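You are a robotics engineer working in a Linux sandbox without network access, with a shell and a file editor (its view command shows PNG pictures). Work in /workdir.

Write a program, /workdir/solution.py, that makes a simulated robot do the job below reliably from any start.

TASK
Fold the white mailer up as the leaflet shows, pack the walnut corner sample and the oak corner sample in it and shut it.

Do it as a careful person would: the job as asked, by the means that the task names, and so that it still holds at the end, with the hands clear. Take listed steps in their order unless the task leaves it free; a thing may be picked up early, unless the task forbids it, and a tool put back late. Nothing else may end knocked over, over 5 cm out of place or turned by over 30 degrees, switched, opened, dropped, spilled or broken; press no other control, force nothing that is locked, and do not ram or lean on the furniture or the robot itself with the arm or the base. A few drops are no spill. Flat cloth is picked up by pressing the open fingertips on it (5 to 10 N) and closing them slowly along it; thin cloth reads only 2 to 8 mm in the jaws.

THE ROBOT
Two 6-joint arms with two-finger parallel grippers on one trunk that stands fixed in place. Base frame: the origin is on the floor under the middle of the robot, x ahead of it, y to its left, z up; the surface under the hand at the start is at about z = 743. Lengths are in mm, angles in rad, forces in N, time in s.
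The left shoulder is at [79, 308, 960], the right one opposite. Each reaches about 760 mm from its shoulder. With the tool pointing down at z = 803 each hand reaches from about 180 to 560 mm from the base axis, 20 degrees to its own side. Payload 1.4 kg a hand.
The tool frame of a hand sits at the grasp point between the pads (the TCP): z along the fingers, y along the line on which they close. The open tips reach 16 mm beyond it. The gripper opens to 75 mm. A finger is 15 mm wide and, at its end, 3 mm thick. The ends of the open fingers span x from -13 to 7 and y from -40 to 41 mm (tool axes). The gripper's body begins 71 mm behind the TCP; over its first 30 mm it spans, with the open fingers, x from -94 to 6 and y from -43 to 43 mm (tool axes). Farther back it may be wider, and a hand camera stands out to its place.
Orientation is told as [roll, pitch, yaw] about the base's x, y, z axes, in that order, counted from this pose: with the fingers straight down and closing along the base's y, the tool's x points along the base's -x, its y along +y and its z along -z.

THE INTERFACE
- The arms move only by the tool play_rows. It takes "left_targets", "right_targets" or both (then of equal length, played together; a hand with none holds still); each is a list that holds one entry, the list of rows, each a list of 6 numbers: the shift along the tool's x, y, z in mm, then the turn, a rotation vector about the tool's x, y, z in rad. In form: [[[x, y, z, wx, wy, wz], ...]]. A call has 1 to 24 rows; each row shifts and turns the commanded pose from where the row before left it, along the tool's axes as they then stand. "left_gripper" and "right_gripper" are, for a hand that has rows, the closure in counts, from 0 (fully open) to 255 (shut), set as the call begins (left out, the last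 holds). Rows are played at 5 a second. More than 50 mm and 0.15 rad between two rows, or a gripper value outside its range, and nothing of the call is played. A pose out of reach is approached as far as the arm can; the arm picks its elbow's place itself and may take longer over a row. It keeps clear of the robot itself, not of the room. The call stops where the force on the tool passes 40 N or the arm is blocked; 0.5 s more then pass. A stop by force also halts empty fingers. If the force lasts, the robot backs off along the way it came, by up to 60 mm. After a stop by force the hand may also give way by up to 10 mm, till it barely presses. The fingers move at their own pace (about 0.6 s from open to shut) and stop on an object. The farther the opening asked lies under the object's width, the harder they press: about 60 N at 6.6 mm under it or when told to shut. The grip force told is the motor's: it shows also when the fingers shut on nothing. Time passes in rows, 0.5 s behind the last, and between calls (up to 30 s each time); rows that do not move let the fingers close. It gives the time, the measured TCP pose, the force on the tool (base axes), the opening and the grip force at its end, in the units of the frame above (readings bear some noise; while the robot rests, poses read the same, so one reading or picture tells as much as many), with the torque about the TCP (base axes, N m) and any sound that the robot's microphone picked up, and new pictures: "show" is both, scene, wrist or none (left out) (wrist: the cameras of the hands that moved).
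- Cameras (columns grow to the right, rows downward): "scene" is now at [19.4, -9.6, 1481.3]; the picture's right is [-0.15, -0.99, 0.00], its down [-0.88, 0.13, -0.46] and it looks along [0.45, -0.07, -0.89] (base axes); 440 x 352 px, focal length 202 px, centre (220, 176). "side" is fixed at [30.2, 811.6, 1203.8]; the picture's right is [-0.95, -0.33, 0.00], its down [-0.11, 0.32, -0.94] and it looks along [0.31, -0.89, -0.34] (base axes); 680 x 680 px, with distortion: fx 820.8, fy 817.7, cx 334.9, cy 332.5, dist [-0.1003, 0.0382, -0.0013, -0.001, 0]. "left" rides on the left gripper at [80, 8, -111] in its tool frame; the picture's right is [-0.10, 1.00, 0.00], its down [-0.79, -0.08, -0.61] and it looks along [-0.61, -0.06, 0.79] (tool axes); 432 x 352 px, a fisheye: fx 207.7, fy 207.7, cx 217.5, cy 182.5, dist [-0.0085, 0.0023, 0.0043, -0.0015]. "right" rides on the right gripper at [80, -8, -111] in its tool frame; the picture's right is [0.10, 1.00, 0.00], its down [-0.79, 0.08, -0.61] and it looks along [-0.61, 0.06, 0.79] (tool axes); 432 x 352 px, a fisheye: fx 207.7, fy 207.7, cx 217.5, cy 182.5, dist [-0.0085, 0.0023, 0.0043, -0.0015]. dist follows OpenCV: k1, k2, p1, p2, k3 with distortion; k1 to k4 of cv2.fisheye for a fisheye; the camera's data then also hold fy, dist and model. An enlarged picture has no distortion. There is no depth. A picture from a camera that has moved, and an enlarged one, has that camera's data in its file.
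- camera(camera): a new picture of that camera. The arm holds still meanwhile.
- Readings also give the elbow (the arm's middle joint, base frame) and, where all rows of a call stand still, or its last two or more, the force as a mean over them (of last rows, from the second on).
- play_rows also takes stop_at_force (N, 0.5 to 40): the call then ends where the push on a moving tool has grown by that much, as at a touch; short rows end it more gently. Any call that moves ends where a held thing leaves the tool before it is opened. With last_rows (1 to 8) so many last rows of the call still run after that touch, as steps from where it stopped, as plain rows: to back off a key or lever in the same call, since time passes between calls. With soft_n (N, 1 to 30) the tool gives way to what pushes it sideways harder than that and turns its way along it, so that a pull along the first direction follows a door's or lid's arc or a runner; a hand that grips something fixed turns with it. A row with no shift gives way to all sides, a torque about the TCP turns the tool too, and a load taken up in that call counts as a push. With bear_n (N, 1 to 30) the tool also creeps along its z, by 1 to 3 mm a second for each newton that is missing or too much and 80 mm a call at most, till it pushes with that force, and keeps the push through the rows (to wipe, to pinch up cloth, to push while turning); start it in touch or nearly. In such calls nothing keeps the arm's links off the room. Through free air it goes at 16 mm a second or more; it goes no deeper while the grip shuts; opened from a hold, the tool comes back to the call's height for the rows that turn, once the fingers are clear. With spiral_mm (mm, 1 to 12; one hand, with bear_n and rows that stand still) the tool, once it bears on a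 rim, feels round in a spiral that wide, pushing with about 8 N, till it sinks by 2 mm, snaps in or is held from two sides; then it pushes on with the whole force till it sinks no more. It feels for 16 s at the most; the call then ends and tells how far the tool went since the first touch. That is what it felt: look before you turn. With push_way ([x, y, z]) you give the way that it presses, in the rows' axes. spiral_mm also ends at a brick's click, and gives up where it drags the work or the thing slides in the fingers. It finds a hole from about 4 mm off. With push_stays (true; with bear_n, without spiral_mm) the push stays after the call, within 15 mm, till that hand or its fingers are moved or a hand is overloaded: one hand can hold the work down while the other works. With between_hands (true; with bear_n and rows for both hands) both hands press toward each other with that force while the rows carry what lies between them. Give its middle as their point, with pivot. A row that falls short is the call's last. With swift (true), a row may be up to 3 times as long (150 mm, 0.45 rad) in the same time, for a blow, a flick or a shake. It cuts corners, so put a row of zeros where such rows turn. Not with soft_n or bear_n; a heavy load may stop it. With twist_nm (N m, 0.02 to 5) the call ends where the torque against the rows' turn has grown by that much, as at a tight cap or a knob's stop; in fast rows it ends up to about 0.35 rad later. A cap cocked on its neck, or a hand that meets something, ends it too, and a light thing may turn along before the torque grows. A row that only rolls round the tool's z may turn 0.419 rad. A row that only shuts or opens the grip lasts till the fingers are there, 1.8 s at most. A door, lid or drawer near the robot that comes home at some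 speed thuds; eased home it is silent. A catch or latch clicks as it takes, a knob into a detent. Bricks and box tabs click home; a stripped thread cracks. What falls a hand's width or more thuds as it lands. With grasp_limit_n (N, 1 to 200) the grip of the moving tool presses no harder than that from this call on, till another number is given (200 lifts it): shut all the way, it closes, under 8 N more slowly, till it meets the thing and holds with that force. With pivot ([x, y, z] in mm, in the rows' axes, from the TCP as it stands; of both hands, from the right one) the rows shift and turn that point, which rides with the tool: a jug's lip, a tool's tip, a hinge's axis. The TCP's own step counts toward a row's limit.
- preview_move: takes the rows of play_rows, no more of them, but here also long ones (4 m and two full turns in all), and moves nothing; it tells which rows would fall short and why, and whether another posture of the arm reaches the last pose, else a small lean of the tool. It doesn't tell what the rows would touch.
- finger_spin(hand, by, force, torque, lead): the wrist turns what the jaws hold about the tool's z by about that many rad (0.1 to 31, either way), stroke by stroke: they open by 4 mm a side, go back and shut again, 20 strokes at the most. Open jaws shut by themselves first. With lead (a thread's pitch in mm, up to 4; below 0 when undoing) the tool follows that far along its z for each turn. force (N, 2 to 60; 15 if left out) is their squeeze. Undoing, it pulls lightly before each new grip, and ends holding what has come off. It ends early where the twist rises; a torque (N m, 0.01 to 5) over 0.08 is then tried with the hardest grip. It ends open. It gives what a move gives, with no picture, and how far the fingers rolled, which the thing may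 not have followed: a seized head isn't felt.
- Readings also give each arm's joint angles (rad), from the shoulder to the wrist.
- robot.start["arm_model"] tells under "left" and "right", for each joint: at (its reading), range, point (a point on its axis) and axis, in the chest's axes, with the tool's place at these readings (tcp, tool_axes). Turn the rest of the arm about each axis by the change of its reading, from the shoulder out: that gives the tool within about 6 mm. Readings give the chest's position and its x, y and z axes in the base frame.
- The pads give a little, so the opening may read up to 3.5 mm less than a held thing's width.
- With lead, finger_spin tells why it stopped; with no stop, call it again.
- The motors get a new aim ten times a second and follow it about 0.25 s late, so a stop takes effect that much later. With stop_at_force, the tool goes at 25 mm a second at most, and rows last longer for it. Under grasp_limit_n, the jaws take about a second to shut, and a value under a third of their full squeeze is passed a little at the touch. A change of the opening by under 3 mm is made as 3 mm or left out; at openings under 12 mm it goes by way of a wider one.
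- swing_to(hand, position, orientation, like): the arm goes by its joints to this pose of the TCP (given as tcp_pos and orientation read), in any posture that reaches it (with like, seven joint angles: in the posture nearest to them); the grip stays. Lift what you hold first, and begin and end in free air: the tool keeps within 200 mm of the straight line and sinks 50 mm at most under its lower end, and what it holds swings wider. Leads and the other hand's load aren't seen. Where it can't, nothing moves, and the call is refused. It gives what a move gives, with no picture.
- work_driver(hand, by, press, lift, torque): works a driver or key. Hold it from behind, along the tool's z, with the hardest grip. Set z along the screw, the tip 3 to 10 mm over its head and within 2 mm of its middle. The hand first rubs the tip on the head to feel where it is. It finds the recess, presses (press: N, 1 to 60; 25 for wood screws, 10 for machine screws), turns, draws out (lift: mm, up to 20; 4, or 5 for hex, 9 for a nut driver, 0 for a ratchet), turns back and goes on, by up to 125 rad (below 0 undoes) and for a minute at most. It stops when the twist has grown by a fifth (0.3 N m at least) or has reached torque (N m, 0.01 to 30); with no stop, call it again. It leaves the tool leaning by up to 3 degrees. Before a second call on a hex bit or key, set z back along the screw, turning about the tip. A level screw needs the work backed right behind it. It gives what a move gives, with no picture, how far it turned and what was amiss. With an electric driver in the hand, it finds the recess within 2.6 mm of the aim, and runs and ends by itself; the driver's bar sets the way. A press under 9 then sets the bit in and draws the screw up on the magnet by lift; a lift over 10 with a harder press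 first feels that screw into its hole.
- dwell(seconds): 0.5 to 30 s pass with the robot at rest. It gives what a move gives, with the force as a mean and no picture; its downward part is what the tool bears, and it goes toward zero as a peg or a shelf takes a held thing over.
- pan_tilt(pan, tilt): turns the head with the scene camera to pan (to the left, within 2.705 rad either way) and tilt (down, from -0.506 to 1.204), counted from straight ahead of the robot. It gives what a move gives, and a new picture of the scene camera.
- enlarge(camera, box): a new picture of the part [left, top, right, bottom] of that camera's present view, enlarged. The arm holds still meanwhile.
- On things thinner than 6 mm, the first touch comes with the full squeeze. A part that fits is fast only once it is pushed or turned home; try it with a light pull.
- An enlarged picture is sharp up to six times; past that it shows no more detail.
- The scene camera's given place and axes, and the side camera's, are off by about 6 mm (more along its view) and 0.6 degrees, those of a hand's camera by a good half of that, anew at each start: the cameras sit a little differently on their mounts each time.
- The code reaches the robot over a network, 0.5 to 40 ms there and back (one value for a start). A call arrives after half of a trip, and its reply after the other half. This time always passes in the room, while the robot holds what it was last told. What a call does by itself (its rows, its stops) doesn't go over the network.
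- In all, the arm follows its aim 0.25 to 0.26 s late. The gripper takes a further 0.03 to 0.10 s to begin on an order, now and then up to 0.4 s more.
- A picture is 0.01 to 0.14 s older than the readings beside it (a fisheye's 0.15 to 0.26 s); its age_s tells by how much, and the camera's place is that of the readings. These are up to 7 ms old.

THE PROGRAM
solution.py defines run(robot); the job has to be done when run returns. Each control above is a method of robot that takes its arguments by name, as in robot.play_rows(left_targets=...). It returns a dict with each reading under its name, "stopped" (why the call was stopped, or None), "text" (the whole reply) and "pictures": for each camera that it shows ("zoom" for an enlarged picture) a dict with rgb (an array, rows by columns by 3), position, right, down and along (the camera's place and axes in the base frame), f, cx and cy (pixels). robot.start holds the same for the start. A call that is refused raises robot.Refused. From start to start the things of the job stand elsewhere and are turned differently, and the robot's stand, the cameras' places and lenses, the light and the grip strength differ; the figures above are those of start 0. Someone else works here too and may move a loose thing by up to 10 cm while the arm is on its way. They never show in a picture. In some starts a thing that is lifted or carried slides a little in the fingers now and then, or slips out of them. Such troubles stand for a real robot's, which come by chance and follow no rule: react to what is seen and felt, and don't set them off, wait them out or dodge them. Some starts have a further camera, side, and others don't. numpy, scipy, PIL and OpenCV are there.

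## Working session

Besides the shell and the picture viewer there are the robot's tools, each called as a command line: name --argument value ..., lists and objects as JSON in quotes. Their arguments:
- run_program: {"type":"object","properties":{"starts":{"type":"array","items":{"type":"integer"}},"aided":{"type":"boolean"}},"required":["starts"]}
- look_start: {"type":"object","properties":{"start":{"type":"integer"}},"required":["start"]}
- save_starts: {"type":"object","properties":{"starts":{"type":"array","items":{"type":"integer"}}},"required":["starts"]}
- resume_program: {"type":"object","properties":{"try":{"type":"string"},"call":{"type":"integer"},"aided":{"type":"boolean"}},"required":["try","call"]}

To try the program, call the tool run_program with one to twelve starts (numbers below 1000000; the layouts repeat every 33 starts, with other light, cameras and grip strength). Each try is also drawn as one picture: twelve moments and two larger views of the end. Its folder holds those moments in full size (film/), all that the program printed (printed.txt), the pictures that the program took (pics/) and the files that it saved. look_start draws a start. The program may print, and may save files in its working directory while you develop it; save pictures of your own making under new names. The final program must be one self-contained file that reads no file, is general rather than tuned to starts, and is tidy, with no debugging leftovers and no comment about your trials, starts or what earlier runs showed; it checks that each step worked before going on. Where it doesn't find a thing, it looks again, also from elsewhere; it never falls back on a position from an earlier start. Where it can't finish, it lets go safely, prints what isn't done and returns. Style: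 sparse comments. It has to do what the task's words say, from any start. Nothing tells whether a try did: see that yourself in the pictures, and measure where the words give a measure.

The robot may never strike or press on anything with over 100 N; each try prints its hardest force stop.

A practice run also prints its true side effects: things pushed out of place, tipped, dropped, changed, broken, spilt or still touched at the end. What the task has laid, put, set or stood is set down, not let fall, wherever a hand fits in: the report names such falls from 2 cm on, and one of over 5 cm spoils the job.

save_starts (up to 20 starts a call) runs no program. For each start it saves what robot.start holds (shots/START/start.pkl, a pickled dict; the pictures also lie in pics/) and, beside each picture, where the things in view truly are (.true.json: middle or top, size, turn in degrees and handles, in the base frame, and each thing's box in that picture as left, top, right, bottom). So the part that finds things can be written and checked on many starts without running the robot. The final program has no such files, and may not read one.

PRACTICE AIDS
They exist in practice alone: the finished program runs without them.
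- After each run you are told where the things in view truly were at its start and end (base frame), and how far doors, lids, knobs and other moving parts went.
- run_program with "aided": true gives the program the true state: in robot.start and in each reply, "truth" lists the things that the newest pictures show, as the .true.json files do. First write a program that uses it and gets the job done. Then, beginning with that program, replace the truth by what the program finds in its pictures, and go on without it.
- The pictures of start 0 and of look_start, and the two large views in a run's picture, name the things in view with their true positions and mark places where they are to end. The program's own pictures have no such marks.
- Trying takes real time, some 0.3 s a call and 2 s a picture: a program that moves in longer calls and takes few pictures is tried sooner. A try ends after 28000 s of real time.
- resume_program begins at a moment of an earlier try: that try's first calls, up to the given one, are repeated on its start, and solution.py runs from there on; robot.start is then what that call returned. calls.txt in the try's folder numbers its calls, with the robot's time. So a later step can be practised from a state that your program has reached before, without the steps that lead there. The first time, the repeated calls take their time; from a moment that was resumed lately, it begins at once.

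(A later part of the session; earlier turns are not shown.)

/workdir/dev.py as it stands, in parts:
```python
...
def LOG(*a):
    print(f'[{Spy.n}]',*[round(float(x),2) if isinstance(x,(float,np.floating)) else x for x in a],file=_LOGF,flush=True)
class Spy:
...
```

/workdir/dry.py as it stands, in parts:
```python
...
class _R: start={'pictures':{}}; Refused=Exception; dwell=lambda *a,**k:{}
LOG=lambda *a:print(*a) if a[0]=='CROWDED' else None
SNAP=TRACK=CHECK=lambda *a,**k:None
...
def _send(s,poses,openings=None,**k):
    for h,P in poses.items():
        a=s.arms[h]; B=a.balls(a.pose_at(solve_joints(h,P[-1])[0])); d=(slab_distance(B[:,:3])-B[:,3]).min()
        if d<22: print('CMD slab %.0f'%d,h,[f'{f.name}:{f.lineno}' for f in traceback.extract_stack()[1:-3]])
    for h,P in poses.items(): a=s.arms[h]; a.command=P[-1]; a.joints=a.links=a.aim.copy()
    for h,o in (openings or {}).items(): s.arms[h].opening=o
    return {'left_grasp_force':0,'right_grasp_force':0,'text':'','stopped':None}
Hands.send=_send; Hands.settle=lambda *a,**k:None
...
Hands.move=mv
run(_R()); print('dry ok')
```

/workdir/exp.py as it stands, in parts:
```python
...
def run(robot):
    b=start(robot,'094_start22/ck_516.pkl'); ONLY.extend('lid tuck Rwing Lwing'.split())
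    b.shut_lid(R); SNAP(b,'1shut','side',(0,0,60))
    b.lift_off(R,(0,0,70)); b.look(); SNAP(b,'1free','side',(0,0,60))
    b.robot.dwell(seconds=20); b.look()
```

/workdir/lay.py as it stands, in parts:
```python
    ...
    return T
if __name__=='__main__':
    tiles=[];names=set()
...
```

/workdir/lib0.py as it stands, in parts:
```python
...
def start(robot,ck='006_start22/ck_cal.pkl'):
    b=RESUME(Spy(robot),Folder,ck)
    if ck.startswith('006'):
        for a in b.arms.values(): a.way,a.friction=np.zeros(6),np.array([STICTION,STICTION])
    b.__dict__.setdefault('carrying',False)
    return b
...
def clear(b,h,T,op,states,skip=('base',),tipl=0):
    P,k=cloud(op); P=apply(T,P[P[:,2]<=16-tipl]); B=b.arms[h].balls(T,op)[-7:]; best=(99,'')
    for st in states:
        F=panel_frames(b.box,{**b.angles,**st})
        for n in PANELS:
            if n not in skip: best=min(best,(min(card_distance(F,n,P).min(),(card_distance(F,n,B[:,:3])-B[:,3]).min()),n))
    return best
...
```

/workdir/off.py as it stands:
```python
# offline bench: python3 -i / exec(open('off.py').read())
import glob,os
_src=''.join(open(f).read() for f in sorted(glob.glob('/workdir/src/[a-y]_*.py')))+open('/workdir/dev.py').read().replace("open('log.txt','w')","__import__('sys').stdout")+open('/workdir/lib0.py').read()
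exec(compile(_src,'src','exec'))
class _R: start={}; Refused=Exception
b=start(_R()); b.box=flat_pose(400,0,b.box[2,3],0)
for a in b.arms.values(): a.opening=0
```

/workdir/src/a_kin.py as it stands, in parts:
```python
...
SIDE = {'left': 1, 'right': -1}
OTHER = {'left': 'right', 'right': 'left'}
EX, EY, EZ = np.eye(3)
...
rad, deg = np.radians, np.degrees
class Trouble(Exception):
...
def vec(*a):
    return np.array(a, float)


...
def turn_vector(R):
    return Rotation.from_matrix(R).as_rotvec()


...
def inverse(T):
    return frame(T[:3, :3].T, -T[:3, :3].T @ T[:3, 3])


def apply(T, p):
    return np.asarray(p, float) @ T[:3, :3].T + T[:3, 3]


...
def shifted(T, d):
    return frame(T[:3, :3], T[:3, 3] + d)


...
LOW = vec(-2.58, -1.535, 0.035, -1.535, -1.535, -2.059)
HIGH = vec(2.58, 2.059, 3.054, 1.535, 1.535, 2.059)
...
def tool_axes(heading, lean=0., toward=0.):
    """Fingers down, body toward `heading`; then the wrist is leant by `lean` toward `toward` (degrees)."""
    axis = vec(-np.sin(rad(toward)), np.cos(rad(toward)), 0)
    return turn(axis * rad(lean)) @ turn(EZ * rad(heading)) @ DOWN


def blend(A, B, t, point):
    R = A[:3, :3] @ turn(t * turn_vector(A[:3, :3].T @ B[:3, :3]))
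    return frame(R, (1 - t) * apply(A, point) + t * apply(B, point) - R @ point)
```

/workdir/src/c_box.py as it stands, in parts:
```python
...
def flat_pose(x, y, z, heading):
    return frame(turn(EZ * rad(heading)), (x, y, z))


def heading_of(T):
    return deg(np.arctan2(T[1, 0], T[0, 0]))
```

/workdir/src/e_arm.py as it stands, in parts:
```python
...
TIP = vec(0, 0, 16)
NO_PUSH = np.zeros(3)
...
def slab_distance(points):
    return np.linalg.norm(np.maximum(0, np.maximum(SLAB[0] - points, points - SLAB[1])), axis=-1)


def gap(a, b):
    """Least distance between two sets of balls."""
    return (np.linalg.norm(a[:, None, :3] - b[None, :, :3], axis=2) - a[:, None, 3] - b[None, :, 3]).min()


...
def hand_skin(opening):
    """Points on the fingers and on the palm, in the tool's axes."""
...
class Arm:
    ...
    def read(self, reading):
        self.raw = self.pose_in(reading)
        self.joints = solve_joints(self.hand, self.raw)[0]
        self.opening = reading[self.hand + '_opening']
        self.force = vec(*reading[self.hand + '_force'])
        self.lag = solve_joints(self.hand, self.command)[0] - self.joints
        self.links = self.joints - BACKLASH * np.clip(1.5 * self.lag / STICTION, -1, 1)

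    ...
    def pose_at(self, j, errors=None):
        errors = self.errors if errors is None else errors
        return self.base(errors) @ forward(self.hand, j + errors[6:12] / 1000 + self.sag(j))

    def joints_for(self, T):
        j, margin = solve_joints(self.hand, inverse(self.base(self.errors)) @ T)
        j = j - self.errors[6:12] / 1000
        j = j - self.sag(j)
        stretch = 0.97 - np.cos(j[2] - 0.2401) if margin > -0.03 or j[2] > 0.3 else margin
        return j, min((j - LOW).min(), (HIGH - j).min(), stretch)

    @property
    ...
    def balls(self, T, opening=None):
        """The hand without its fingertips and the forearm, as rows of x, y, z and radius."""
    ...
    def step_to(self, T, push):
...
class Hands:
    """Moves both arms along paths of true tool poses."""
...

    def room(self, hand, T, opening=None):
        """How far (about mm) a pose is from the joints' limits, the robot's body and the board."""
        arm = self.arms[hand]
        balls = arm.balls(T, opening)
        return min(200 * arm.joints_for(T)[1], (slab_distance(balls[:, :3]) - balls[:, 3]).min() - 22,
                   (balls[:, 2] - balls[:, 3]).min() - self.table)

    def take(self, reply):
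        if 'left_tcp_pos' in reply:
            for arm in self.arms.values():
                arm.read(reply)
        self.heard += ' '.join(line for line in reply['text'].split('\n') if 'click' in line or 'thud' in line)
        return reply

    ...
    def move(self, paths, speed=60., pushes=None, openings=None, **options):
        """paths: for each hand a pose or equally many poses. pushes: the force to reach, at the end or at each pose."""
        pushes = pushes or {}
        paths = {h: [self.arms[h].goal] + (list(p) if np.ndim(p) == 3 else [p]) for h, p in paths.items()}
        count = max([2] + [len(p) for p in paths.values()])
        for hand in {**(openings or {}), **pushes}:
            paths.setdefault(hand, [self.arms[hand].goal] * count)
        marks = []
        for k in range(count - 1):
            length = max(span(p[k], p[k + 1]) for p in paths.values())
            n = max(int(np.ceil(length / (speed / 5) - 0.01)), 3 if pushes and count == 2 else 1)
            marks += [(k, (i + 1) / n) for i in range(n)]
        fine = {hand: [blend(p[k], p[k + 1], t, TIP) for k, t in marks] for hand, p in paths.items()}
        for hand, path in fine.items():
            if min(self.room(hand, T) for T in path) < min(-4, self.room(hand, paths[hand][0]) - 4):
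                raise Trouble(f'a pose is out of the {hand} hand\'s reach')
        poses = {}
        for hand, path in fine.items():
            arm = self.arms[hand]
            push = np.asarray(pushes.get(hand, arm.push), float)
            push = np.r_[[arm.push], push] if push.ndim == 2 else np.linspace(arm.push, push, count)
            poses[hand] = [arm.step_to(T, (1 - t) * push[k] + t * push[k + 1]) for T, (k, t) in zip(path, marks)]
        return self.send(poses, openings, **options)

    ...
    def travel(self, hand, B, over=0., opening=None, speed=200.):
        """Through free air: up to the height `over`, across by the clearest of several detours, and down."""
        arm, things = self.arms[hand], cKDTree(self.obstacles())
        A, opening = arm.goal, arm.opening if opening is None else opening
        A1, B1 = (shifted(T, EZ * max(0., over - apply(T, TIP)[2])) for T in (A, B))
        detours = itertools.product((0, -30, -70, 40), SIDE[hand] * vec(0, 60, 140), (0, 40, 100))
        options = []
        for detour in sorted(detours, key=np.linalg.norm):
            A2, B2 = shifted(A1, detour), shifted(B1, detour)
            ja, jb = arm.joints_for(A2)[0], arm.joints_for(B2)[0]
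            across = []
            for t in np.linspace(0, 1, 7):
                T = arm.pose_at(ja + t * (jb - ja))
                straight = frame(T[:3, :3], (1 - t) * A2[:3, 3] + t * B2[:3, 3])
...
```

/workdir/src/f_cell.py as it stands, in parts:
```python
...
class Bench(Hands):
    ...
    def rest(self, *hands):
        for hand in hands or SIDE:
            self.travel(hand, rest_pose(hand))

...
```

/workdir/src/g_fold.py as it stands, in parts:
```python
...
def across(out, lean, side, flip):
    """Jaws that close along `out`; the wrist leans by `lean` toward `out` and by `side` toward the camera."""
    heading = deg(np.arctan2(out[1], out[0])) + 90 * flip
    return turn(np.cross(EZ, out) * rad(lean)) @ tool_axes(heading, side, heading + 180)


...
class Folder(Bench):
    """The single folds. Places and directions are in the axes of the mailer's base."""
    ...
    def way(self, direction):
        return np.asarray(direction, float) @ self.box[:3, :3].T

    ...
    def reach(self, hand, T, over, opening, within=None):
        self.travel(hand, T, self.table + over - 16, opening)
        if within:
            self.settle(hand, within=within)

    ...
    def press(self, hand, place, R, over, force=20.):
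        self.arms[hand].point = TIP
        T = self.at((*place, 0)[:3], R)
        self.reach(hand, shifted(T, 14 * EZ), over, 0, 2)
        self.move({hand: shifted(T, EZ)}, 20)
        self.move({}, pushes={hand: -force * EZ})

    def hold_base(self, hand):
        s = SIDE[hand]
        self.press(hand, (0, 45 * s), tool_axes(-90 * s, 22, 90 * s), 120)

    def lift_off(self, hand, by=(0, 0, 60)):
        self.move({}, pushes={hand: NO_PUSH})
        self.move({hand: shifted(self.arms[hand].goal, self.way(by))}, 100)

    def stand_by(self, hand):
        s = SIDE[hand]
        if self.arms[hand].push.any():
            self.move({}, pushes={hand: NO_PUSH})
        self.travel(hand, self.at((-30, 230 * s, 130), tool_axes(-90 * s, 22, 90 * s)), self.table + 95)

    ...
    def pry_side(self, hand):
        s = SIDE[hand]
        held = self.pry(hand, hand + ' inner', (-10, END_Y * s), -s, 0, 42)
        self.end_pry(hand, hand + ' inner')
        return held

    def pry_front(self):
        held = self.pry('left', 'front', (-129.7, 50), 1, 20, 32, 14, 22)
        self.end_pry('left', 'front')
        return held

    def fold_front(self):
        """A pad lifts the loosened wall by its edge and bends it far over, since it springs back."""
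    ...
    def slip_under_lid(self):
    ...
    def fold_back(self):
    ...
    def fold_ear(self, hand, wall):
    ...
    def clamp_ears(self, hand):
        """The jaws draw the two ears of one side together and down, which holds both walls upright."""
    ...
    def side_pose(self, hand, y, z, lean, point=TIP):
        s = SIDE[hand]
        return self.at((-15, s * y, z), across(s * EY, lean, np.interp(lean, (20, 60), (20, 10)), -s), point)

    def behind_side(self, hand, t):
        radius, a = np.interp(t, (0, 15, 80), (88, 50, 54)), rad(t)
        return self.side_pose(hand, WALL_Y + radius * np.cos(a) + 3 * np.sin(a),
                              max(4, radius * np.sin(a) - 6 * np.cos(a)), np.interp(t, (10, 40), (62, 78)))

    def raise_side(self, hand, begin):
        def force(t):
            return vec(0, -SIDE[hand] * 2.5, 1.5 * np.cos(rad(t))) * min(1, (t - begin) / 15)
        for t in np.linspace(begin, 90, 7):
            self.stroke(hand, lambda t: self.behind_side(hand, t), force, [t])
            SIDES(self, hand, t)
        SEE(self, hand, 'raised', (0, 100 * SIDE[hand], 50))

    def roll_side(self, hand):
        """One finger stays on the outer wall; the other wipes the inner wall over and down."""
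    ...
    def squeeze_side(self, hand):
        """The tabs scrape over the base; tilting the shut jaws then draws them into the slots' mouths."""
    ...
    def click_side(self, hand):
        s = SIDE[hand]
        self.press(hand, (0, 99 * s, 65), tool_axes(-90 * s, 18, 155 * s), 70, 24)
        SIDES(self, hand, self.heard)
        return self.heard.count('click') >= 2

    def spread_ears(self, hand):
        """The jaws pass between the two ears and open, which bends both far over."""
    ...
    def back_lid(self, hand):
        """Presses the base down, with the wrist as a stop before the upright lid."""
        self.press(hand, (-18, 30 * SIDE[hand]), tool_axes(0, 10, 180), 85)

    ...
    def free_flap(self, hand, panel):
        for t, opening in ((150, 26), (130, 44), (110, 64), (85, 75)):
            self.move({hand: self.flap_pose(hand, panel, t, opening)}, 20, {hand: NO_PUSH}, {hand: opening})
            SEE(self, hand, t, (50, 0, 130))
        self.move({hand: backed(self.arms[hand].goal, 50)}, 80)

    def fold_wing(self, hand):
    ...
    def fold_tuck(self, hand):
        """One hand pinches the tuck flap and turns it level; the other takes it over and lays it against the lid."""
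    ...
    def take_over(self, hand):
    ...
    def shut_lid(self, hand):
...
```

View /workdir/m.png

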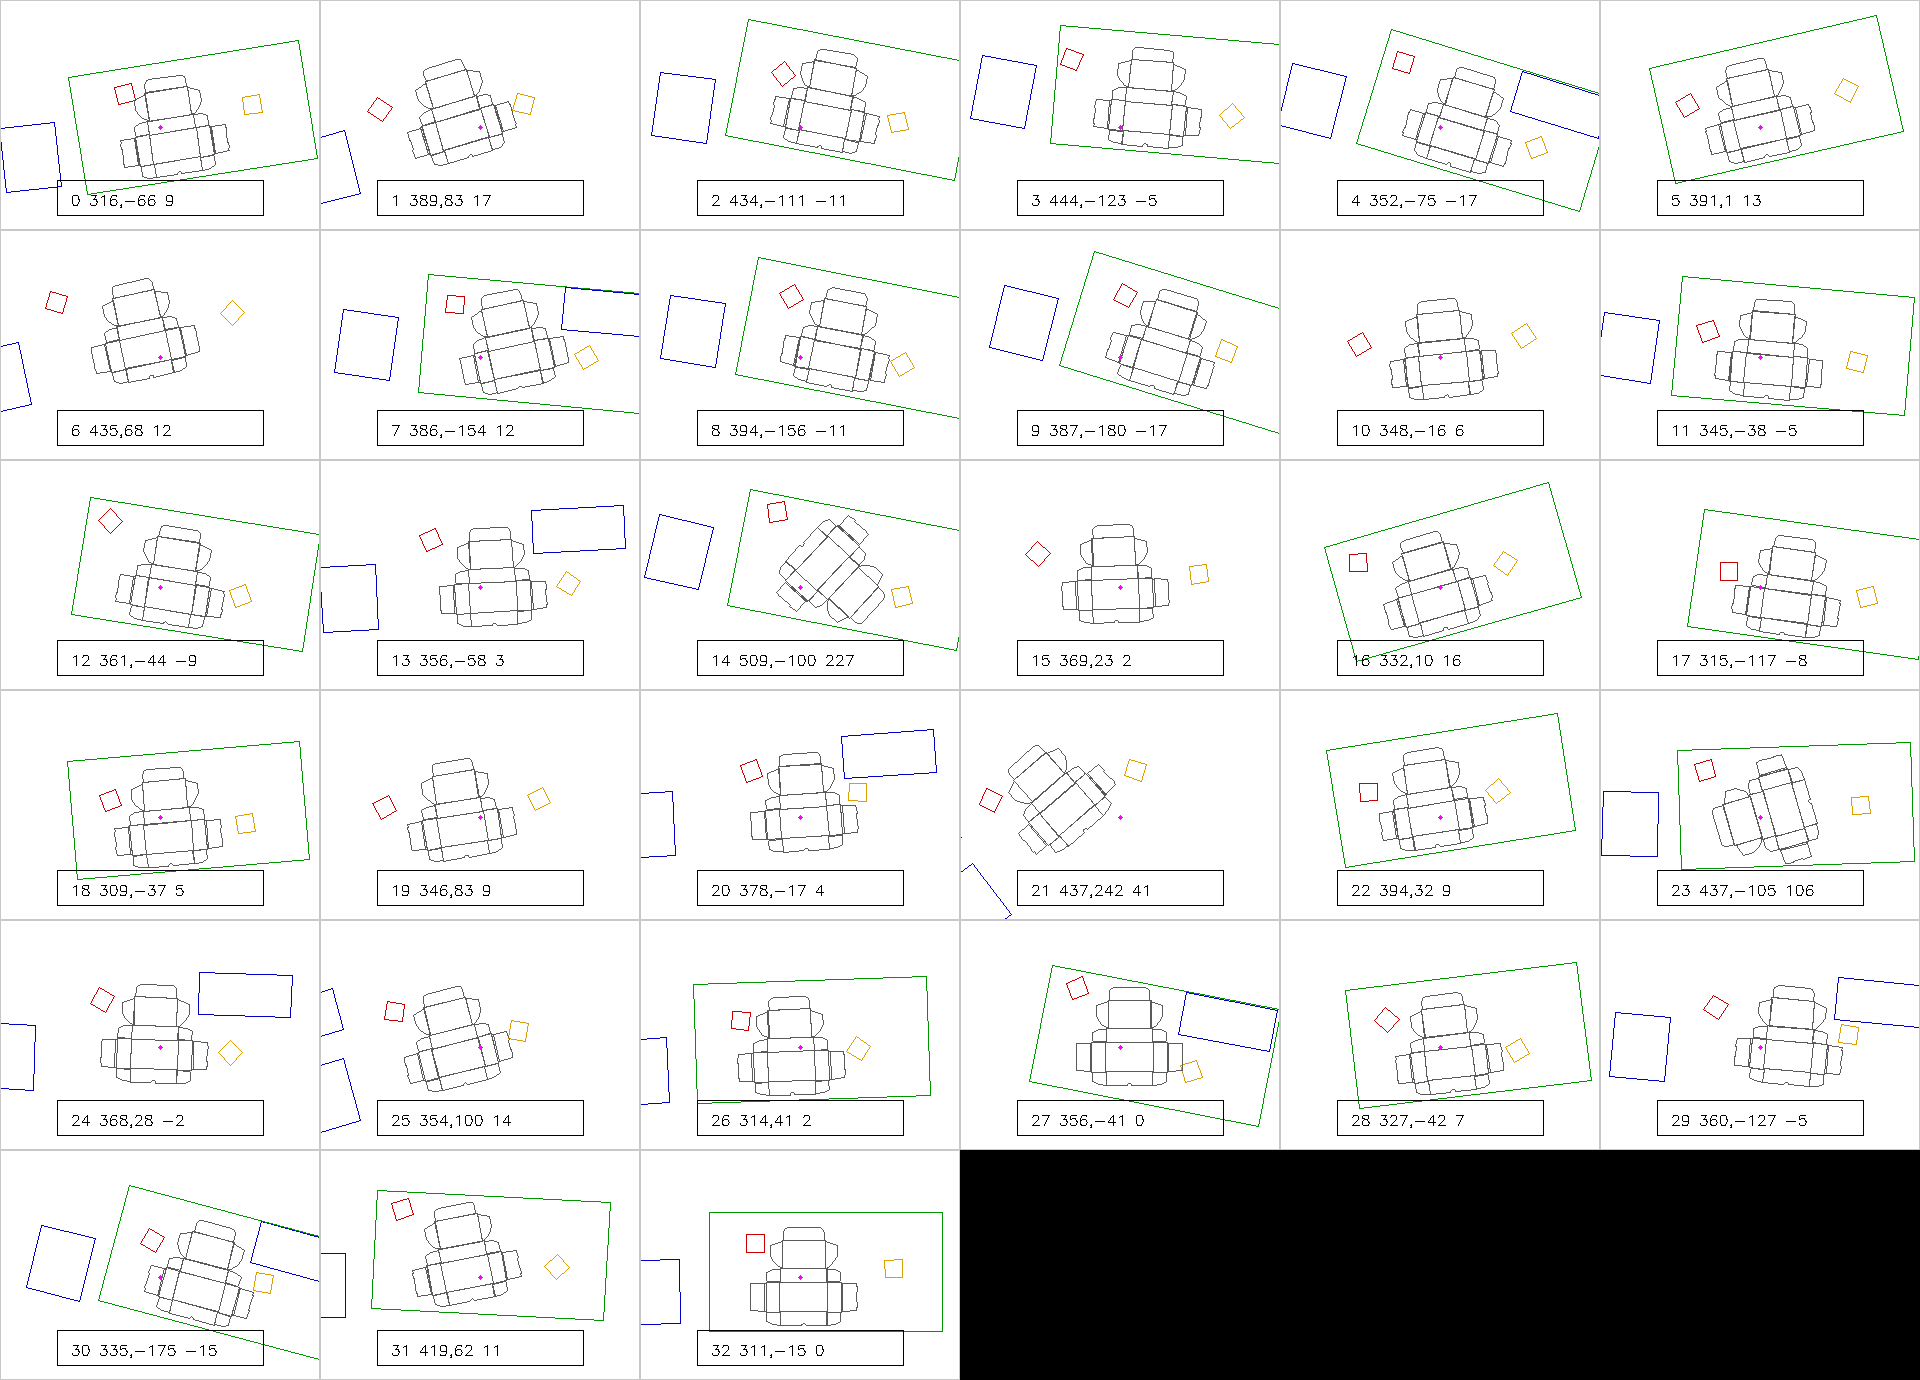

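```bash
cd /workdir && cat > src/i_job.py <<'E'
class Job(Folder):
    """The folds in the leaflet's order, each looked at and repeated till it has worked."""

    def until(self, what, done, act, tries=4):
        for _ in range(tries):
            if done():
                return
            STAGE(self, what)
            try:
                act()
                self.look()
            except Trouble as trouble:
                LOG('TROUBLE', trouble, [f'{f.name}:{f.lineno}' for f in traceback.extract_tb(trouble.__traceback__)[1:]])
                self.withdraw()
                self.look()
        if not done():
            raise Trouble(f'could not {what}')

    def withdraw(self):
        for hand in SIDE:
            self.lift_off(hand)
        self.rest()

    def bend(self, hand):
        return self.angles[hand + ' top'] + self.angles[hand + ' inner']

    def loosen_side(self, hand):
        self.pry_side(hand)
        self.angles.update({hand + ' top': 3, hand + ' inner': 18})
        self.rest(hand)

    def loosen_front(self):
        self.pry_front()
        self.angles['front'] = 10
        self.move({'left': shifted(self.arms['left'].goal, self.way((0, 40, 20)))}, 100)

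    def raise_front(self):
        self.press('right', (30, -50), tool_axes(100, 45, -100), 110, 22)
        self.look()
        self.fold_front()
        self.angles['front'] = 80
        self.lift_off('right')

    def raise_back(self):
        if self.slip_under_lid() or DRY:
            self.angles['back'] = 14
            self.look()
            self.fold_back()
            self.angles['back'] = 78
            self.lift_off('right')

    def turn_ears(self, hand):
        self.stand_by(hand)
        self.hold_base(OTHER[hand])
        self.look()
        for wall in ('back', 'front'):
            if self.angles[f'{hand} {wall} ear'] < 60:
                self.fold_ear(hand, wall)
                self.angles[f'{hand} {wall} ear'] = 75

    def lift_side(self, hand):
        self.arms[hand].point = TIP
        self.reach(hand, self.side_pose(hand, 255, 5, 62), 90, 0, 2)
        self.look()
        self.raise_side(hand, 0)
        self.angles.update({hand + ' outer': 90, hand + ' front ear': 90, hand + ' back ear': 90})

    def lock_left(self):
        self.stand_by('left')
        self.hold_base('right')
        self.lift_side('left')
        self.move({'left': [self.behind_side('left', t) for t in (70, 50, 35)]}, 60, {'left': NO_PUSH})
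        self.angles['left outer'] = 40
        self.lift_off('right', (0, 0, 110))
        self.look()
        self.clamp_ears('right')
        self.angles.update(front=90, back=90)
        self.look()
        self.raise_side('left', 35)
        self.roll_side('left')
        self.angles.update({'left outer': 90, 'left top': 90, 'left inner': 90})
        self.squeeze_side('left')
        self.locked['left'] = self.click_side('left') or DRY
        self.move({}, pushes={'right': -5 * EZ})
        self.lift_off('right', (0, 0, 40))
        self.lift_off('left', (0, 0, 15))

    def lock_right(self):
        self.press('left', (-10, 101, 65), tool_axes(90, 35, 90), 80, 20)
        self.spread_ears('right')
        self.lift_off('right')
        self.lift_off('left', (0, 0, 20))
        self.angles.update({'right front ear': 88, 'right back ear': 88})
        self.look()
        self.press('left', (-5, 55), across(EY, 14, 8, -1), 95, 24)
        self.lift_side('right')
        self.look()
        self.roll_side('right')
        self.angles.update({'right top': 90, 'right inner': 90})
        self.squeeze_side('right')
        self.stand_by('left')
        self.locked['right'] = self.click_side('right') or DRY
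        self.lift_off('right')

    def turn_wing(self, hand):
        other = OTHER[hand]
        self.stand_by(hand)
        self.back_lid(other)
        self.fold_wing(hand)
        self.free_flap(hand, hand + ' wing')
        self.angles[hand + ' wing'] = 90
        self.lift_off(other, (-10, 0, 85))
        self.stand_by(other)

    def fold_up(self):
        angles = self.angles
        self.locked = dict.fromkeys(SIDE, False)
        for hand in ('right', 'left'):
            self.until(f'loosen the {hand} side', lambda: self.bend(hand) > 12, lambda: self.loosen_side(hand))
        self.until('loosen the front wall', lambda: angles['front'] > 7, self.loosen_front)
        self.until('raise the front wall', lambda: angles['front'] > 68, self.raise_front)
        self.until('raise the back wall', lambda: angles['back'] > 66, self.raise_back)
        for hand in SIDE:
            self.until(f'turn the {hand} ears in', lambda: min(angles[hand + ' front ear'], angles[hand + ' back ear']) > 60,
                       lambda: self.turn_ears(hand))
        self.until('lock the left side', lambda: self.locked['left'], self.lock_left, 1)
        self.until('lock the right side', lambda: self.locked['right'], self.lock_right, 1)
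        for hand in ('right', 'left'):
            self.until(f'fold the {hand} wing', lambda: angles[hand + ' wing'] > 83, lambda: self.turn_wing(hand))

    def close_lid(self):
        self.fold_tuck('left')
        self.take_over('right')
        self.shut_lid('right')
        self.angles.update(lid=90, tuck=90)
        self.lift_off('right', (0, 0, 70))
        self.rest()

    def shut(self):
        self.until('shut the lid', lambda: self.angles['lid'] > 86, self.close_lid, 1)


E
cat >> lib0.py <<'E'
def STAGE(b,what): b.stage=what; LOG('STAGE',what)
E
sed -i 's/RESUME(Spy(robot),Folder,ck)/RESUME(Spy(robot),Job,ck)/; s/    b.__dict__.setdefault(.carrying.,False)/&\n    b.angles={**{k:0. for k in PANELS if k!="base"},**b.angles}/' lib0.py
cat > grid.py <<'E'
import sys,copy,multiprocessing as mp,os
os.environ['OMP_NUM_THREADS']='1'
exec(open('off.py').read())
DRY=True; LOG=lambda *a:None
_R.dwell=lambda *a,**k:{}
b.robot=_R()
def _send(s,poses,openings=None,**k):
    for h,P in poses.items(): a=s.arms[h]; a.command=P[-1]; a.joints=a.links=a.aim.copy()
    for h,o in (openings or {}).items(): s.arms[h].opening=o if o!=35 else 60
    return {'left_grasp_force':0,'right_grasp_force':0,'text':'','stopped':None}
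Hands.send=_send; Hands.settle=lambda *a,**k:None
def note(s,h,T):
    r=_room(s,h,T); fn=[f.name for f in traceback.extract_stack() if f.name in Folder.__dict__ and f.name not in('reach','stroke')]
    k=(s.stage+':'+(fn[0] if fn else '')+':'+h[0]); REC[k]=min(REC.get(k,99),r)
    B=s.arms[h].balls(T); SW.append(np.c_[apply(inverse(s.box),B[:,:3]),B[:,3]]); SW.append(np.c_[apply(inverse(s.box)@T,hand_skin(s.arms[h].opening)[::3]),np.zeros(len(hand_skin(0)[::3]))])
_room=Hands.room
def room(s,h,T,opening=None):
    if 'move' in (sys._getframe(1).f_code.co_name,sys._getframe(2).f_code.co_name): note(s,h,T); return 100
    return _room(s,h,T,opening)
Hands.room=room
def tr(s,h,B,over=0,opening=None,speed=0):
    if opening is not None: s.arms[h].opening=opening
    if sys._getframe(1).f_code.co_name!='rest': note(s,h,B); note(s,h,shifted(B,EZ*max(0,over-apply(B,TIP)[2])))
    a=s.arms[h]; a.step_to(B,NO_PUSH); a.joints=a.links=a.aim.copy()
Hands.travel=tr
_move=Hands.move
Hands.move=lambda s,p,speed=0,*a,**k:_move(s,p,200,*a,**k)
def one(p):
    global REC,SW
    REC={}; SW=[]; c=copy.deepcopy(b); c.box=flat_pose(p[0],p[1],p[3] if len(p)>3 else 752,p[2]); c.table=c.box[2,3]-1.5
    for a in c.arms.values(): a.errors*=0
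    try: c.fold_up(); c.shut()
    except Exception as e: REC['EXC '+repr(e)[:30]]=-99
    return REC
if __name__=='__main__':
    P=[(x,y,h) for h in eval(sys.argv[1]) for x in eval(sys.argv[2]) for y in eval(sys.argv[3])]
    with mp.Pool() as pool: res=pool.map(one,P)
    keys=[]
    for p,r in zip(P,res):
        k=min(r,key=r.get)
        if k not in keys: keys.append(k)
        if p[1]==P[0][1]: print('\nh%3d x%d'%(p[2],p[0]),end=' ')
        print('%4.0f%s'%(r[k],chr(97+keys.index(k))),end='')
    print(); [print(chr(97+i),k) for i,k in enumerate(keys)]
    pickle.dump((P,res),open('grid.pkl','wb'))
E
nproc; time python3 grid.py "(-15,-5,5,15,25)" "(340,370,400,430,460)" "(120,80,40,0,-40,-80,-120)"
```

```text
2

h-15 x340 -179a-155a-137b-121b-107b -90b -81c
h-15 x370 -235a-206a-189b-175b-161b-144b-134c
h-15 x400 -281b-262b-246b-232b-218b-202b-189c
h-15 x430 -341b-322b-305b-291b-277b-262b-247c
h-15 x460 -403b-384b-368b-353b-339b-324b-308c
h -5 x340 -151b-135b-132d -78b -16e -16e -55f
h -5 x370 -149b-132b-109b -76b -29b -16c -61g
h -5 x400 -187b-159b-133b-106b -75b -64c -84g
h -5 x430 -240b-212b-185b-158b-127b-116c-114c
h -5 x460 -296b-267b-240b-212b-180b-170c-168c
h  5 x340 -127b-115d -17h -17h -45i -53j -83f
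h  5 x370 -130b-106b -12b   5k -19j -45j -69f
h  5 x400 -124b -99b -61b   5l -23m -82m-101g
h  5 x430 -134b -96b -57b -43m -61m -92g -98g
h  5 x460 -181b-143b-102b -70c -83g-102m-128m
h 15 x340 -103d -42l -78i-113i-123i-116i-120n
h 15 x370  -68o -42l -53m -77i -87i-100m-112m
h 15 x400  -99p -65p -63m -72m -85m-101m-121m
h 15 x430 -142p-109m-114m-123m-135m-152m-172m
h 15 x460 -188p-163m-168m-176m-189m-205m-225m
h 25 x340 -123q-142i-192i-207i-203k-185k-197l
h 25 x370 -134q-137q-145i-159i-155k-145k-161n
h 25 x400 -180m-174m-172m-174m-180m-190m-204m
h 25 x430 -236m-231m-229m-231m-237m-247m-261m
h 25 x460 -296m-290m-288m-290m-296m-306m-320m
a shut the lid:fold_tuck:l
b raise the back wall:fold_back:l
c raise the back wall:slip_under_lid:l
d shut the lid:take_over:l
e lock the right side::r
f turn the right ears in:fold_ear:r
g loosen the left side:pry_side:l
h raise the front wall:fold_front:l
i lock the left side:roll_side:l
j fold the left wing:fold_wing:l
k lock the left side:raise_side:l
l lock the left side::l
m fold the right wing:fold_wing:r
n lock the right side:press:l
o loosen the right side:pry_side:r
p raise the back wall:slip_under_lid:r
q shut the lid:take_over:r
real	2m41.474s
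user	5m15.269s
sys	0m3.355s
```

```bash
cd /workdir && sed -n 66,113p src/a_kin.py && python3 - <<'E'
import pickle
P,res=pickle.load(open('grid.pkl','rb')); D=dict(zip(P,res))
cols=[(370,0,5),(400,0,5),(340,0,5),(430,0,5),(370,40,5),(370,-40,5),(370,0,-5),(370,0,15),(370,-40,-5),(370,80,15)]
print(' '*42,*[f'{p[0]},{p[1]},{p[2]}' for p in cols])
for k in D[cols[0]]:
    v=[D[c].get(k,0) for c in cols]
    if min(v)<3: print('%-42s'%k,*['%7.0f'%x for x in v])
E
```

```text
# Joints: azimuth, shoulder, elbow, wrist pitch, wrist yaw, roll.
LINKS = (264.0, 252.24, 74.0)
WRIST = vec(-44, 0, -166.3)
LOW = vec(-2.58, -1.535, 0.035, -1.535, -1.535, -2.059)
HIGH = vec(2.58, 2.059, 3.054, 1.535, 1.535, 2.059)


def joints_from_reading(hand, q):
    s = SIDE[hand]
    return vec(-s * q[0], q[1], q[3], q[4], s * (q[5] - np.pi / 2), -s * q[6])


def chain(hand, j):
    """Tool frame, a point on each joint's axis, and the axes."""
    out = vec(np.cos(j[0]), np.sin(j[0]), 0)
    across = vec(-out[1], out[0], 0)
    points = [vec(60, 300 * SIDE[hand], 960)]
    points.append(points[0] + 20 * out)
    pitch = j[1] + j[2] + j[3]
    for length, a in zip(LINKS, (j[1], j[1] + j[2] - 0.2401, pitch)):
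        points.append(points[-1] + length * (np.sin(a) * out + np.cos(a) * EZ))
    points.append(points[-1])
    R5 = turn(j[0] * EZ) @ turn(pitch * EY)
    R = R5 @ turn(-j[4] * EX) @ turn(j[5] * EZ)
    axes = np.array([EZ, across, across, across, -R5[:, 0], R[:, 2]])
    return frame(R, points[-1] - R @ WRIST), np.array(points), axes


def forward(hand, j):
    return chain(hand, j)[0]


def solve_joints(hand, T):
    """Joints for a tool frame and their margin (rad) to the limits; below 0 it is out of reach."""
    w = apply(T, WRIST) - vec(60, 300 * SIDE[hand], 960)
    azimuth = np.arctan2(w[1], w[0])
    R = turn(-azimuth * EZ) @ T[:3, :3]
    yaw = np.arcsin(np.clip(R[1, 2], -1, 1))
    pitch = np.arctan2(R[0, 2], R[2, 2]) % (2 * np.pi)
    roll = np.arctan2(R[1, 0], R[1, 1])
    r = np.hypot(w[0], w[1]) - 20 - LINKS[2] * np.sin(pitch)
    z = w[2] - LINKS[2] * np.cos(pitch)
    c = (r * r + z * z - LINKS[0] ** 2 - LINKS[1] ** 2) / (2 * LINKS[0] * LINKS[1])
    bend = np.arccos(np.clip(c, -1, 1))
    shoulder = np.arctan2(r, z) - np.arctan2(LINKS[1] * np.sin(bend), LINKS[0] + LINKS[1] * np.cos(bend))
    j = vec(azimuth, shoulder, bend + 0.2401, pitch - shoulder - bend - 0.2401, yaw, roll)
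    return j, min((j - LOW).min(), (HIGH - j).min(), 0.97 - c)

                                           370,0,5 400,0,5 340,0,5 430,0,5 370,40,5 370,-40,5 370,0,-5 370,0,15 370,-40,-5 370,80,15
loosen the right side:pry_side:r                47      38      47      22      23      47      35      47      47       3
loosen the front wall:pry_front:l               21      51      -9      58      21      21      25      13      25      13
raise the front wall:fold_front:l               13      43     -17      73      13      13      18       4      18       4
raise the back wall:slip_under_lid:l            11      11      11     -22      11      11     -36      11     -23      11
raise the back wall:slip_under_lid:r            66      28      73     -15      44      73      73      29      73     -25
raise the back wall:fold_back:l                 10      10      10     -14     -12      10     -76      10     -29      10
turn the left ears in:fold_ear:l                23      25      -7      25      23      23      25     -14      25     -14
lock the left side::l                            5       5     -16       5       5       5       5     -42       5     -42
lock the left side:raise_side:l                  5       5     -14       5       5       5       5     -31       5     -30
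lock the left side:lift_off:r                   37      37      37      37      19      37      -7      37      32      37
lock the left side:clamp_ears:r                 37      37      37      37      19      37      -7      37      32      37
lock the left side:roll_side:l                  13      25     -15      25      17     -15      22     -77      25     -11
lock the left side:squeeze_side:l               17      47     -13      77      17      17      34       3      34       3
lock the left side::r                           37      37      37      37      19      37      -7      37      32      37
lock the right side:press:l                     25      30      20      34      52      -5      66     -30      47      41
lock the right side:spread_ears:r               16      24       8      30      -2      37     -25      55      -3      22
lock the right side:lift_off:l                  25      30      20      34      59      -5      75     -30      47      45
fold the right wing:fold_wing:r                 42      14      61     -43      34      10      13     -71      49     -33
fold the left wing:fold_wing:l                  13      17       8      20      49     -19      42     -39      34      35
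fold the left wing:free_flap:l                  13      17       8      20      49     -19      66     -39      34      35
shut the lid:take_over:r                        78      48      94       6      73      76      99     -52      99     -20
shut the lid:shut_lid:r                         30      53       5      19      30      30      18     -17      18      -6
```

```bash
cd /workdir && python3 - <<'E'
p='src/a_kin.py'; s=open(p).read()
s=s.replace("LOW = vec(-2.58, -1.535, 0.035,","LOW = vec(-2.58, -1.535, 0.42,")
s=s.replace("return j, min((j - LOW).min(), (HIGH - j).min(), 0.97 - c)","return j, min((j - LOW).min(), (HIGH - j).min()) - max(0, c - 1)")
a=s.index("def joints_from_reading"); b=s.index("def chain"); s=s[:a]+s[b:]
open(p,'w').write(s)
p='src/e_arm.py'; s=open(p).read()
s=s.replace("""        stretch = 0.97 - np.cos(j[2] - 0.2401) if margin > -0.03 or j[2] > 0.3 else margin
        return j, min((j - LOW).min(), (HIGH - j).min(), stretch)
""","""        return j, min((j - LOW).min(), (HIGH - j).min(), margin + 0.15)
""")
a=s.index("    def room(self"); b=s.index("    def take(self")
s=s[:a]+'''    def clearance(self, hand, T, opening=None):
        balls = self.arms[hand].balls(T, opening)
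        return vec((slab_distance(balls[:, :3]) - balls[:, 3]).min() - 22, (balls[:, 2] - balls[:, 3]).min() - self.table)

    def room(self, hand, T, opening=None):
        """How far (about mm) a pose is from the joints' limits, the robot's body and the board."""
        return min(200 * self.arms[hand].joints_for(T)[1] - 6, *self.clearance(hand, T, opening))

    def reachable(self, hand, T):
        """The pose itself, or the nearest one that the arm can take with its working point in the same place."""
        arm = self.arms[hand]
        if self.room(hand, T) > 2:
            return T

        def misses(j):
            P = arm.pose_at(j)
            D = inverse(T) @ P
            return np.r_[3 * (apply(D, arm.point) - arm.point), turn_vector(D[:3, :3]) * (30, 15, 30),
                         np.minimum(self.clearance(hand, P) - 4, 0)]
        low, high = LOW + 0.045, HIGH - 0.045
        fits = [least_squares(misses, np.clip(j, low + 0.01, high - 0.01), bounds=(low, high), max_nfev=25, ftol=1e-3)
                for j in (arm.joints_for(T)[0], arm.aim)]
        best = min(fits, key=lambda fit: fit.cost)
        RELAXED(self, hand, T, arm.pose_at(best.x))
        if best.cost > 60 and not DRY:
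            raise Trouble(f'a place is out of the {hand} hand\\'s reach')
        return arm.pose_at(best.x)

'''+s[b:]
s=s.replace("""        fine = {hand: [blend(p[k], p[k + 1], t, TIP) for k, t in marks] for hand, p in paths.items()}
        for hand, path in fine.items():
            if min(self.room(hand, T) for T in path) < min(-4, self.room(hand, paths[hand][0]) - 4):
                raise Trouble(f'a pose is out of the {hand} hand\\'s reach')
        poses = {}
        for hand, path in fine.items():
            arm = self.arms[hand]
""","""        poses = {}
        for hand, p in paths.items():
            arm = self.arms[hand]
            path = [self.reachable(hand, blend(p[k], p[k + 1], t, TIP)) for k, t in marks]
""")
s=s.replace("""        A1, B1 = (shifted(T, EZ * max(0., over - apply(T, TIP)[2])) for T in (A, B))
""","""        B = self.reachable(hand, B)
        A1, B1 = (self.reachable(hand, shifted(T, EZ * max(0., over - apply(T, TIP)[2]))) for T in (A, B))
""")
open(p,'w').write(s)
s=open('grid.py').read()
a=s.index("def note"); b=s.index("def tr(")
s=s[:a]+'''def RELAXED(s,h,T,P):
    fn=[f.name for f in traceback.extract_stack() if f.name in Folder.__dict__ and f.name not in('reach','stroke')]
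    k=(s.stage+':'+(fn[0] if fn else '')+':'+h[0]); w=deg(turn_vector((inverse(T)@P)[:3,:3]))
    if np.linalg.norm(w)>np.linalg.norm(REC.get(k,0)): REC[k]=w
_re=Hands.reachable
def re_(s,h,T):
    T=_re(s,h,T)
    if SW is not None: B=s.arms[h].balls(T); K=hand_skin(s.arms[h].opening)[::3]; SW.extend([np.c_[apply(inverse(s.box),B[:,:3]),B[:,3]],np.c_[apply(inverse(s.box)@T,K),0*K[:,0]]])
    return T
Hands.reachable=re_; SW=None
'''+s[b:]
s=s.replace("note(s,h,B); note(s,h,shifted(B,EZ*max(0,over-apply(B,TIP)[2])))","B=s.reachable(h,B)").replace("global REC,SW\n    REC={}; SW=[];","global REC\n    REC={'none':np.zeros(3)};").replace("=-99","=vec(99,0,0)")
s=s.replace("k=min(r,key=r.get)","k=max(r,key=lambda k:np.linalg.norm(r[k]))").replace("(r[k],chr","(np.linalg.norm(r[k]),chr")
open('grid.py','w').write(s)
s=open('dry.py').read()
a=s.index("_room=Hands.room"); b=s.index("run(_R())")
s=s[:a]+'''_re=Hands.reachable; _seen=[]
def re_(s,h,T):
    P=_re(s,h,T); _seen.append((h,deg(turn_vector((inverse(T)@P)[:3,:3])),P)); return P
Hands.reachable=re_
_move=Hands.move
def mv(s,*a,**k):
    _seen.clear(); g0={h:s.arms[h].goal for h in SIDE}; out=_move(s,*a,**k)
    P={h:[T for g,_,T in _seen if g==h] for h in SIDE}; n=max(map(len,P.values()))
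    g=min(gap(*[s.arms[h].balls(P[h][i] if P[h] else g0[h]) for h in SIDE]) for i in range(n))
    h,w,T=max(_seen,key=lambda x:np.linalg.norm(x[1]))
    if np.linalg.norm(w)>4 or g<30: print('TIGHT',[f'{f.name}:{f.lineno}' for f in traceback.extract_stack()[1:-1]][-3:],h,'relax',w.round(),'gap %.0f'%g,apply(inverse(s.box)@T,TIP).round())
    return out
Hands.move=mv
'''+s[b:]
s=s.replace("s.arms[h].opening=o\n","s.arms[h].opening=o if o!=35 else 60\n").replace("if a[0]=='CROWDED'","if a[0] in('CROWDED','TROUBLE')")
open('dry.py','w').write(s)
E
cat >> lib0.py <<'E'
def RELAXED(b,h,T,P):
    w=deg(turn_vector((inverse(T)@P)[:3,:3]))
    if np.linalg.norm(w)>6 and getattr(RELAXED,'n',0)<Spy.n-5: RELAXED.n=Spy.n; LOG('RELAXED',h,w.round(),[f.name for f in traceback.extract_stack()[-6:-2]])
E
grep -n "joints_from_reading" src/*.py; time python3 grid.py "(-8,3,14)" "(345,385,425)" "(60,0,-60)"
```

```text
h -8 x345   99a  16b  16b
h -8 x385   99a  12c   8d
h -8 x425   99a  18d  17d
h  3 x345   10c   8e   8e
h  3 x385    7c   0f   5g
h  3 x425    9h   4d   6i
h 14 x345   32j  30k  32j
h 14 x385   15j  15j  16l
h 14 x425   11i  13i  18i
a EXC ValueError('matmul: Input oper
b lock the right side::r
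c lock the right side:spread_ears:r
d raise the back wall:slip_under_lid:l
e raise the front wall:fold_front:l
f none
g fold the left wing:fold_wing:l
h raise the back wall:fold_back:l
i fold the right wing:fold_wing:r
j lock the left side::l
k turn the left ears in:fold_ear:l
l lock the right side:press:l
real	1m24.344s
user	2m44.122s
sys	0m0.250s
```

```bash
cd /workdir && cat > t1.py <<'E'
exec(open('grid.py').read().split("if __name__")[0])
cols=eval(sys.argv[1])
with mp.Pool() as pool: res=pool.map(one,cols)
print(' '*42,*['%-14s'%(p,) for p in cols])
for k in dict.fromkeys(k for r in res for k in r):
    v=[r.get(k,np.zeros(3)) for r in res]
    if max(map(np.linalg.norm,v))>3: print('%-42s'%k,*['%4.0f%4.0f%4.0f  '%tuple(x) if x.any() else ' '*14 for x in v])
E
python3 t1.py "[(370,110,8),(400,110,8),(385,110,12),(385,140,12),(360,40,3),(415,-40,2)]"; python3 - <<'E'
from PIL import Image
import glob
ims=[Image.open(glob.glob(f'/workdir/shots/{k}/pics/*scene.png')[0]) for k in (21,25,1,19,6,16)]
W=Image.new('RGB',(440*3,352*2))
for i,m in enumerate(ims): W.paste(m,(440*(i%3),352*(i//3)))
W.save('/workdir/m.png')
E
```

```text
                                           (370, 110, 8)  (400, 110, 8)  (385, 110, 12) (385, 140, 12) (360, 40, 3)   (415, -40, 2) 
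loosen the right side:pry_side:r             -1  -3   0     -1  -6   0     -1  -4   0     -2  -9   0                                
raise the back wall:fold_back:l              -1  -7  -0     -1  -8  -0     -1  -4  -0     -1  -8  -0     -0  -2  -0                 
turn the left ears in:fold_ear:l             -0   3  -0                                   -0   4  -1                                
lock the left side::l                         0   4   0                    -0   9  -0      0   8   0                                
lock the left side:clamp_ears:r               3  -2  -2      1  -1  -1                     1  -1  -1      1  -0  -0                 
lock the right side:spread_ears:r             2   5  -6      1   3  -4      0   1  -1      1   3  -4      2   4  -4                 
shut the lid:fold_tuck:l                     -2   4   0     -2   4   0     -0   1   0     -3   5   0                                
EXC ValueError('matmul: Input oper           99   0   0                                   99   0   0                                
raise the back wall:slip_under_lid:r                         2  -4  -0      2  -4  -0      4  -8  -1                                
shut the lid:take_over:l                                    -0   3   0      0   1  -0                                               
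loosen the left side:pry_side:l                                                                                          1  -3  -0  
```

View /workdir/m.png

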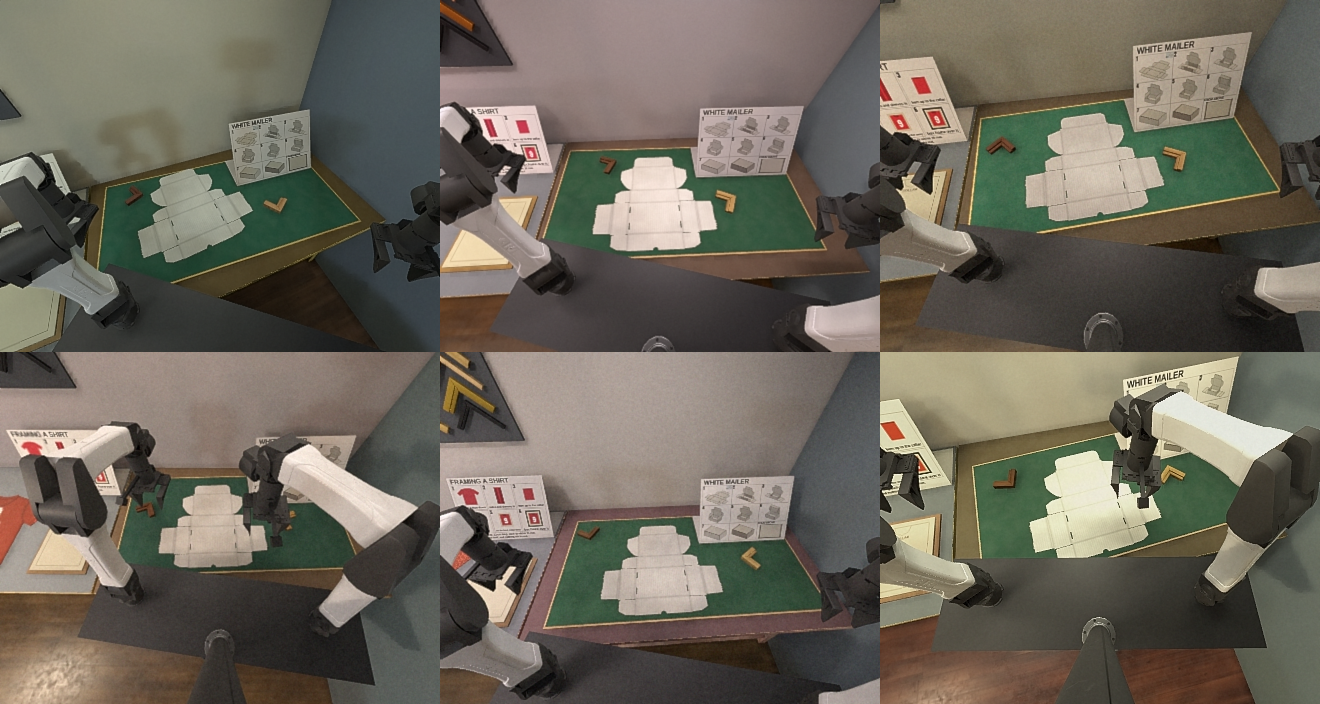

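```bash
cd /workdir && cat > t1.py <<'E'
exec(open('grid.py').read().split("if __name__")[0])
import json
rows={}
for k in range(33):
    T={}
    for f in glob.glob(f'shots/{k}/pics/*.true.json'):
        d=json.load(open(f)); d=d if isinstance(d,list) else d.get('things',d)
        for t in d: T[t['name']]=t
    rows[k]=T
pickle.dump(rows,open('lay.pkl','wb'))
def P(t): return flat_pose(*t['centre'],t['yaw']+90)
for ref,n in (('packing work board','mailer leaflet'),('packing work board','shirt mount'),('shirt mount','shirt chart'),('packing work board','shirt chart')):
    print(ref,n,[(k,(inverse(P(T[ref]))@P(T[n]))[:3,3].round().tolist(),round(heading_of(inverse(P(T[ref]))@P(T[n])))) for k,T in rows.items() if ref in T and n in T][:3],next(T[n]['size'] for T in rows.values() if n in T))
print(rows[0]['packing work board'])
SW=[]; one((385,0,3)); S=np.concatenate(SW)
for name,sel in (('low',S[:,2]-S[:,3]<30),('<120',S[:,2]-S[:,3]<120),('<280',S[:,2]-S[:,3]<280)):
    Q=S[sel]; print(name)
    for x in range(-180,300,40):
        q=Q[np.abs(Q[:,0]-x)<20+Q[:,3]]
        if len(q): print('  X%4d: %4.0f..%4.0f'%(x,(q[:,1]-q[:,3]).min(),(q[:,1]+q[:,3]).max()),end='')
    print()
E
python3 t1.py
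```

```text
packing work board mailer leaflet [(4, [168.0, -305.0, 137.0], 0), (7, [170.0, -304.0, 137.0], 0), (27, [168.0, -305.0, 137.0], 0)] [420.0, 193.0, 265.0]
packing work board shirt mount [(0, [-62.0, 759.0, 3.0], -3), (2, [-182.0, 741.0, 4.0], 3), (3, [-55.0, 763.0, 3.0], -6)] [252.0, 292.0, 16.0]
shirt mount shirt chart [(21, [368.0, 53.0, 125.0], 0), (25, [369.0, 48.0, 124.0], 0)] [420.0, 193.0, 265.0]
packing work board shirt chart [] [420.0, 193.0, 265.0]
{'name': 'packing work board', 'centre': [445.0, -148.0, 748.0], 'size': [1060.0, 540.0, 9.0], 'yaw': -81.0, 'tilt': 0, 'foot_top_z': [743.0, 752.0], 'box': [-15, 11, 232, 259]}
low
  X-140:   33..  68  X-100: -335.. 335  X -60: -363.. 357  X -20: -369.. 367  X  20: -375.. 375  X  60: -375.. 378  X 100: -335.. 335  X 140: -125..-101  X 180:   99.. 287  X 220:  111.. 292  X 260:  180.. 297
<120
  X-180: -130.. 130  X-140: -376.. 376  X-100: -376.. 376  X -60: -458.. 458  X -20: -458.. 458  X  20: -479.. 476  X  60: -479.. 476  X 100: -479.. 476  X 140: -274.. 406  X 180: -271.. 412  X 220:   97.. 412  X 260:  162.. 412
<280
  X-180: -316.. 339  X-140: -376.. 376  X-100: -433.. 440  X -60: -458.. 458  X -20: -468.. 464  X  20: -479.. 476  X  60: -479.. 476  X 100: -479.. 476  X 140: -399.. 406  X 180: -399.. 412  X 220: -399.. 412  X 260:  162.. 412
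```

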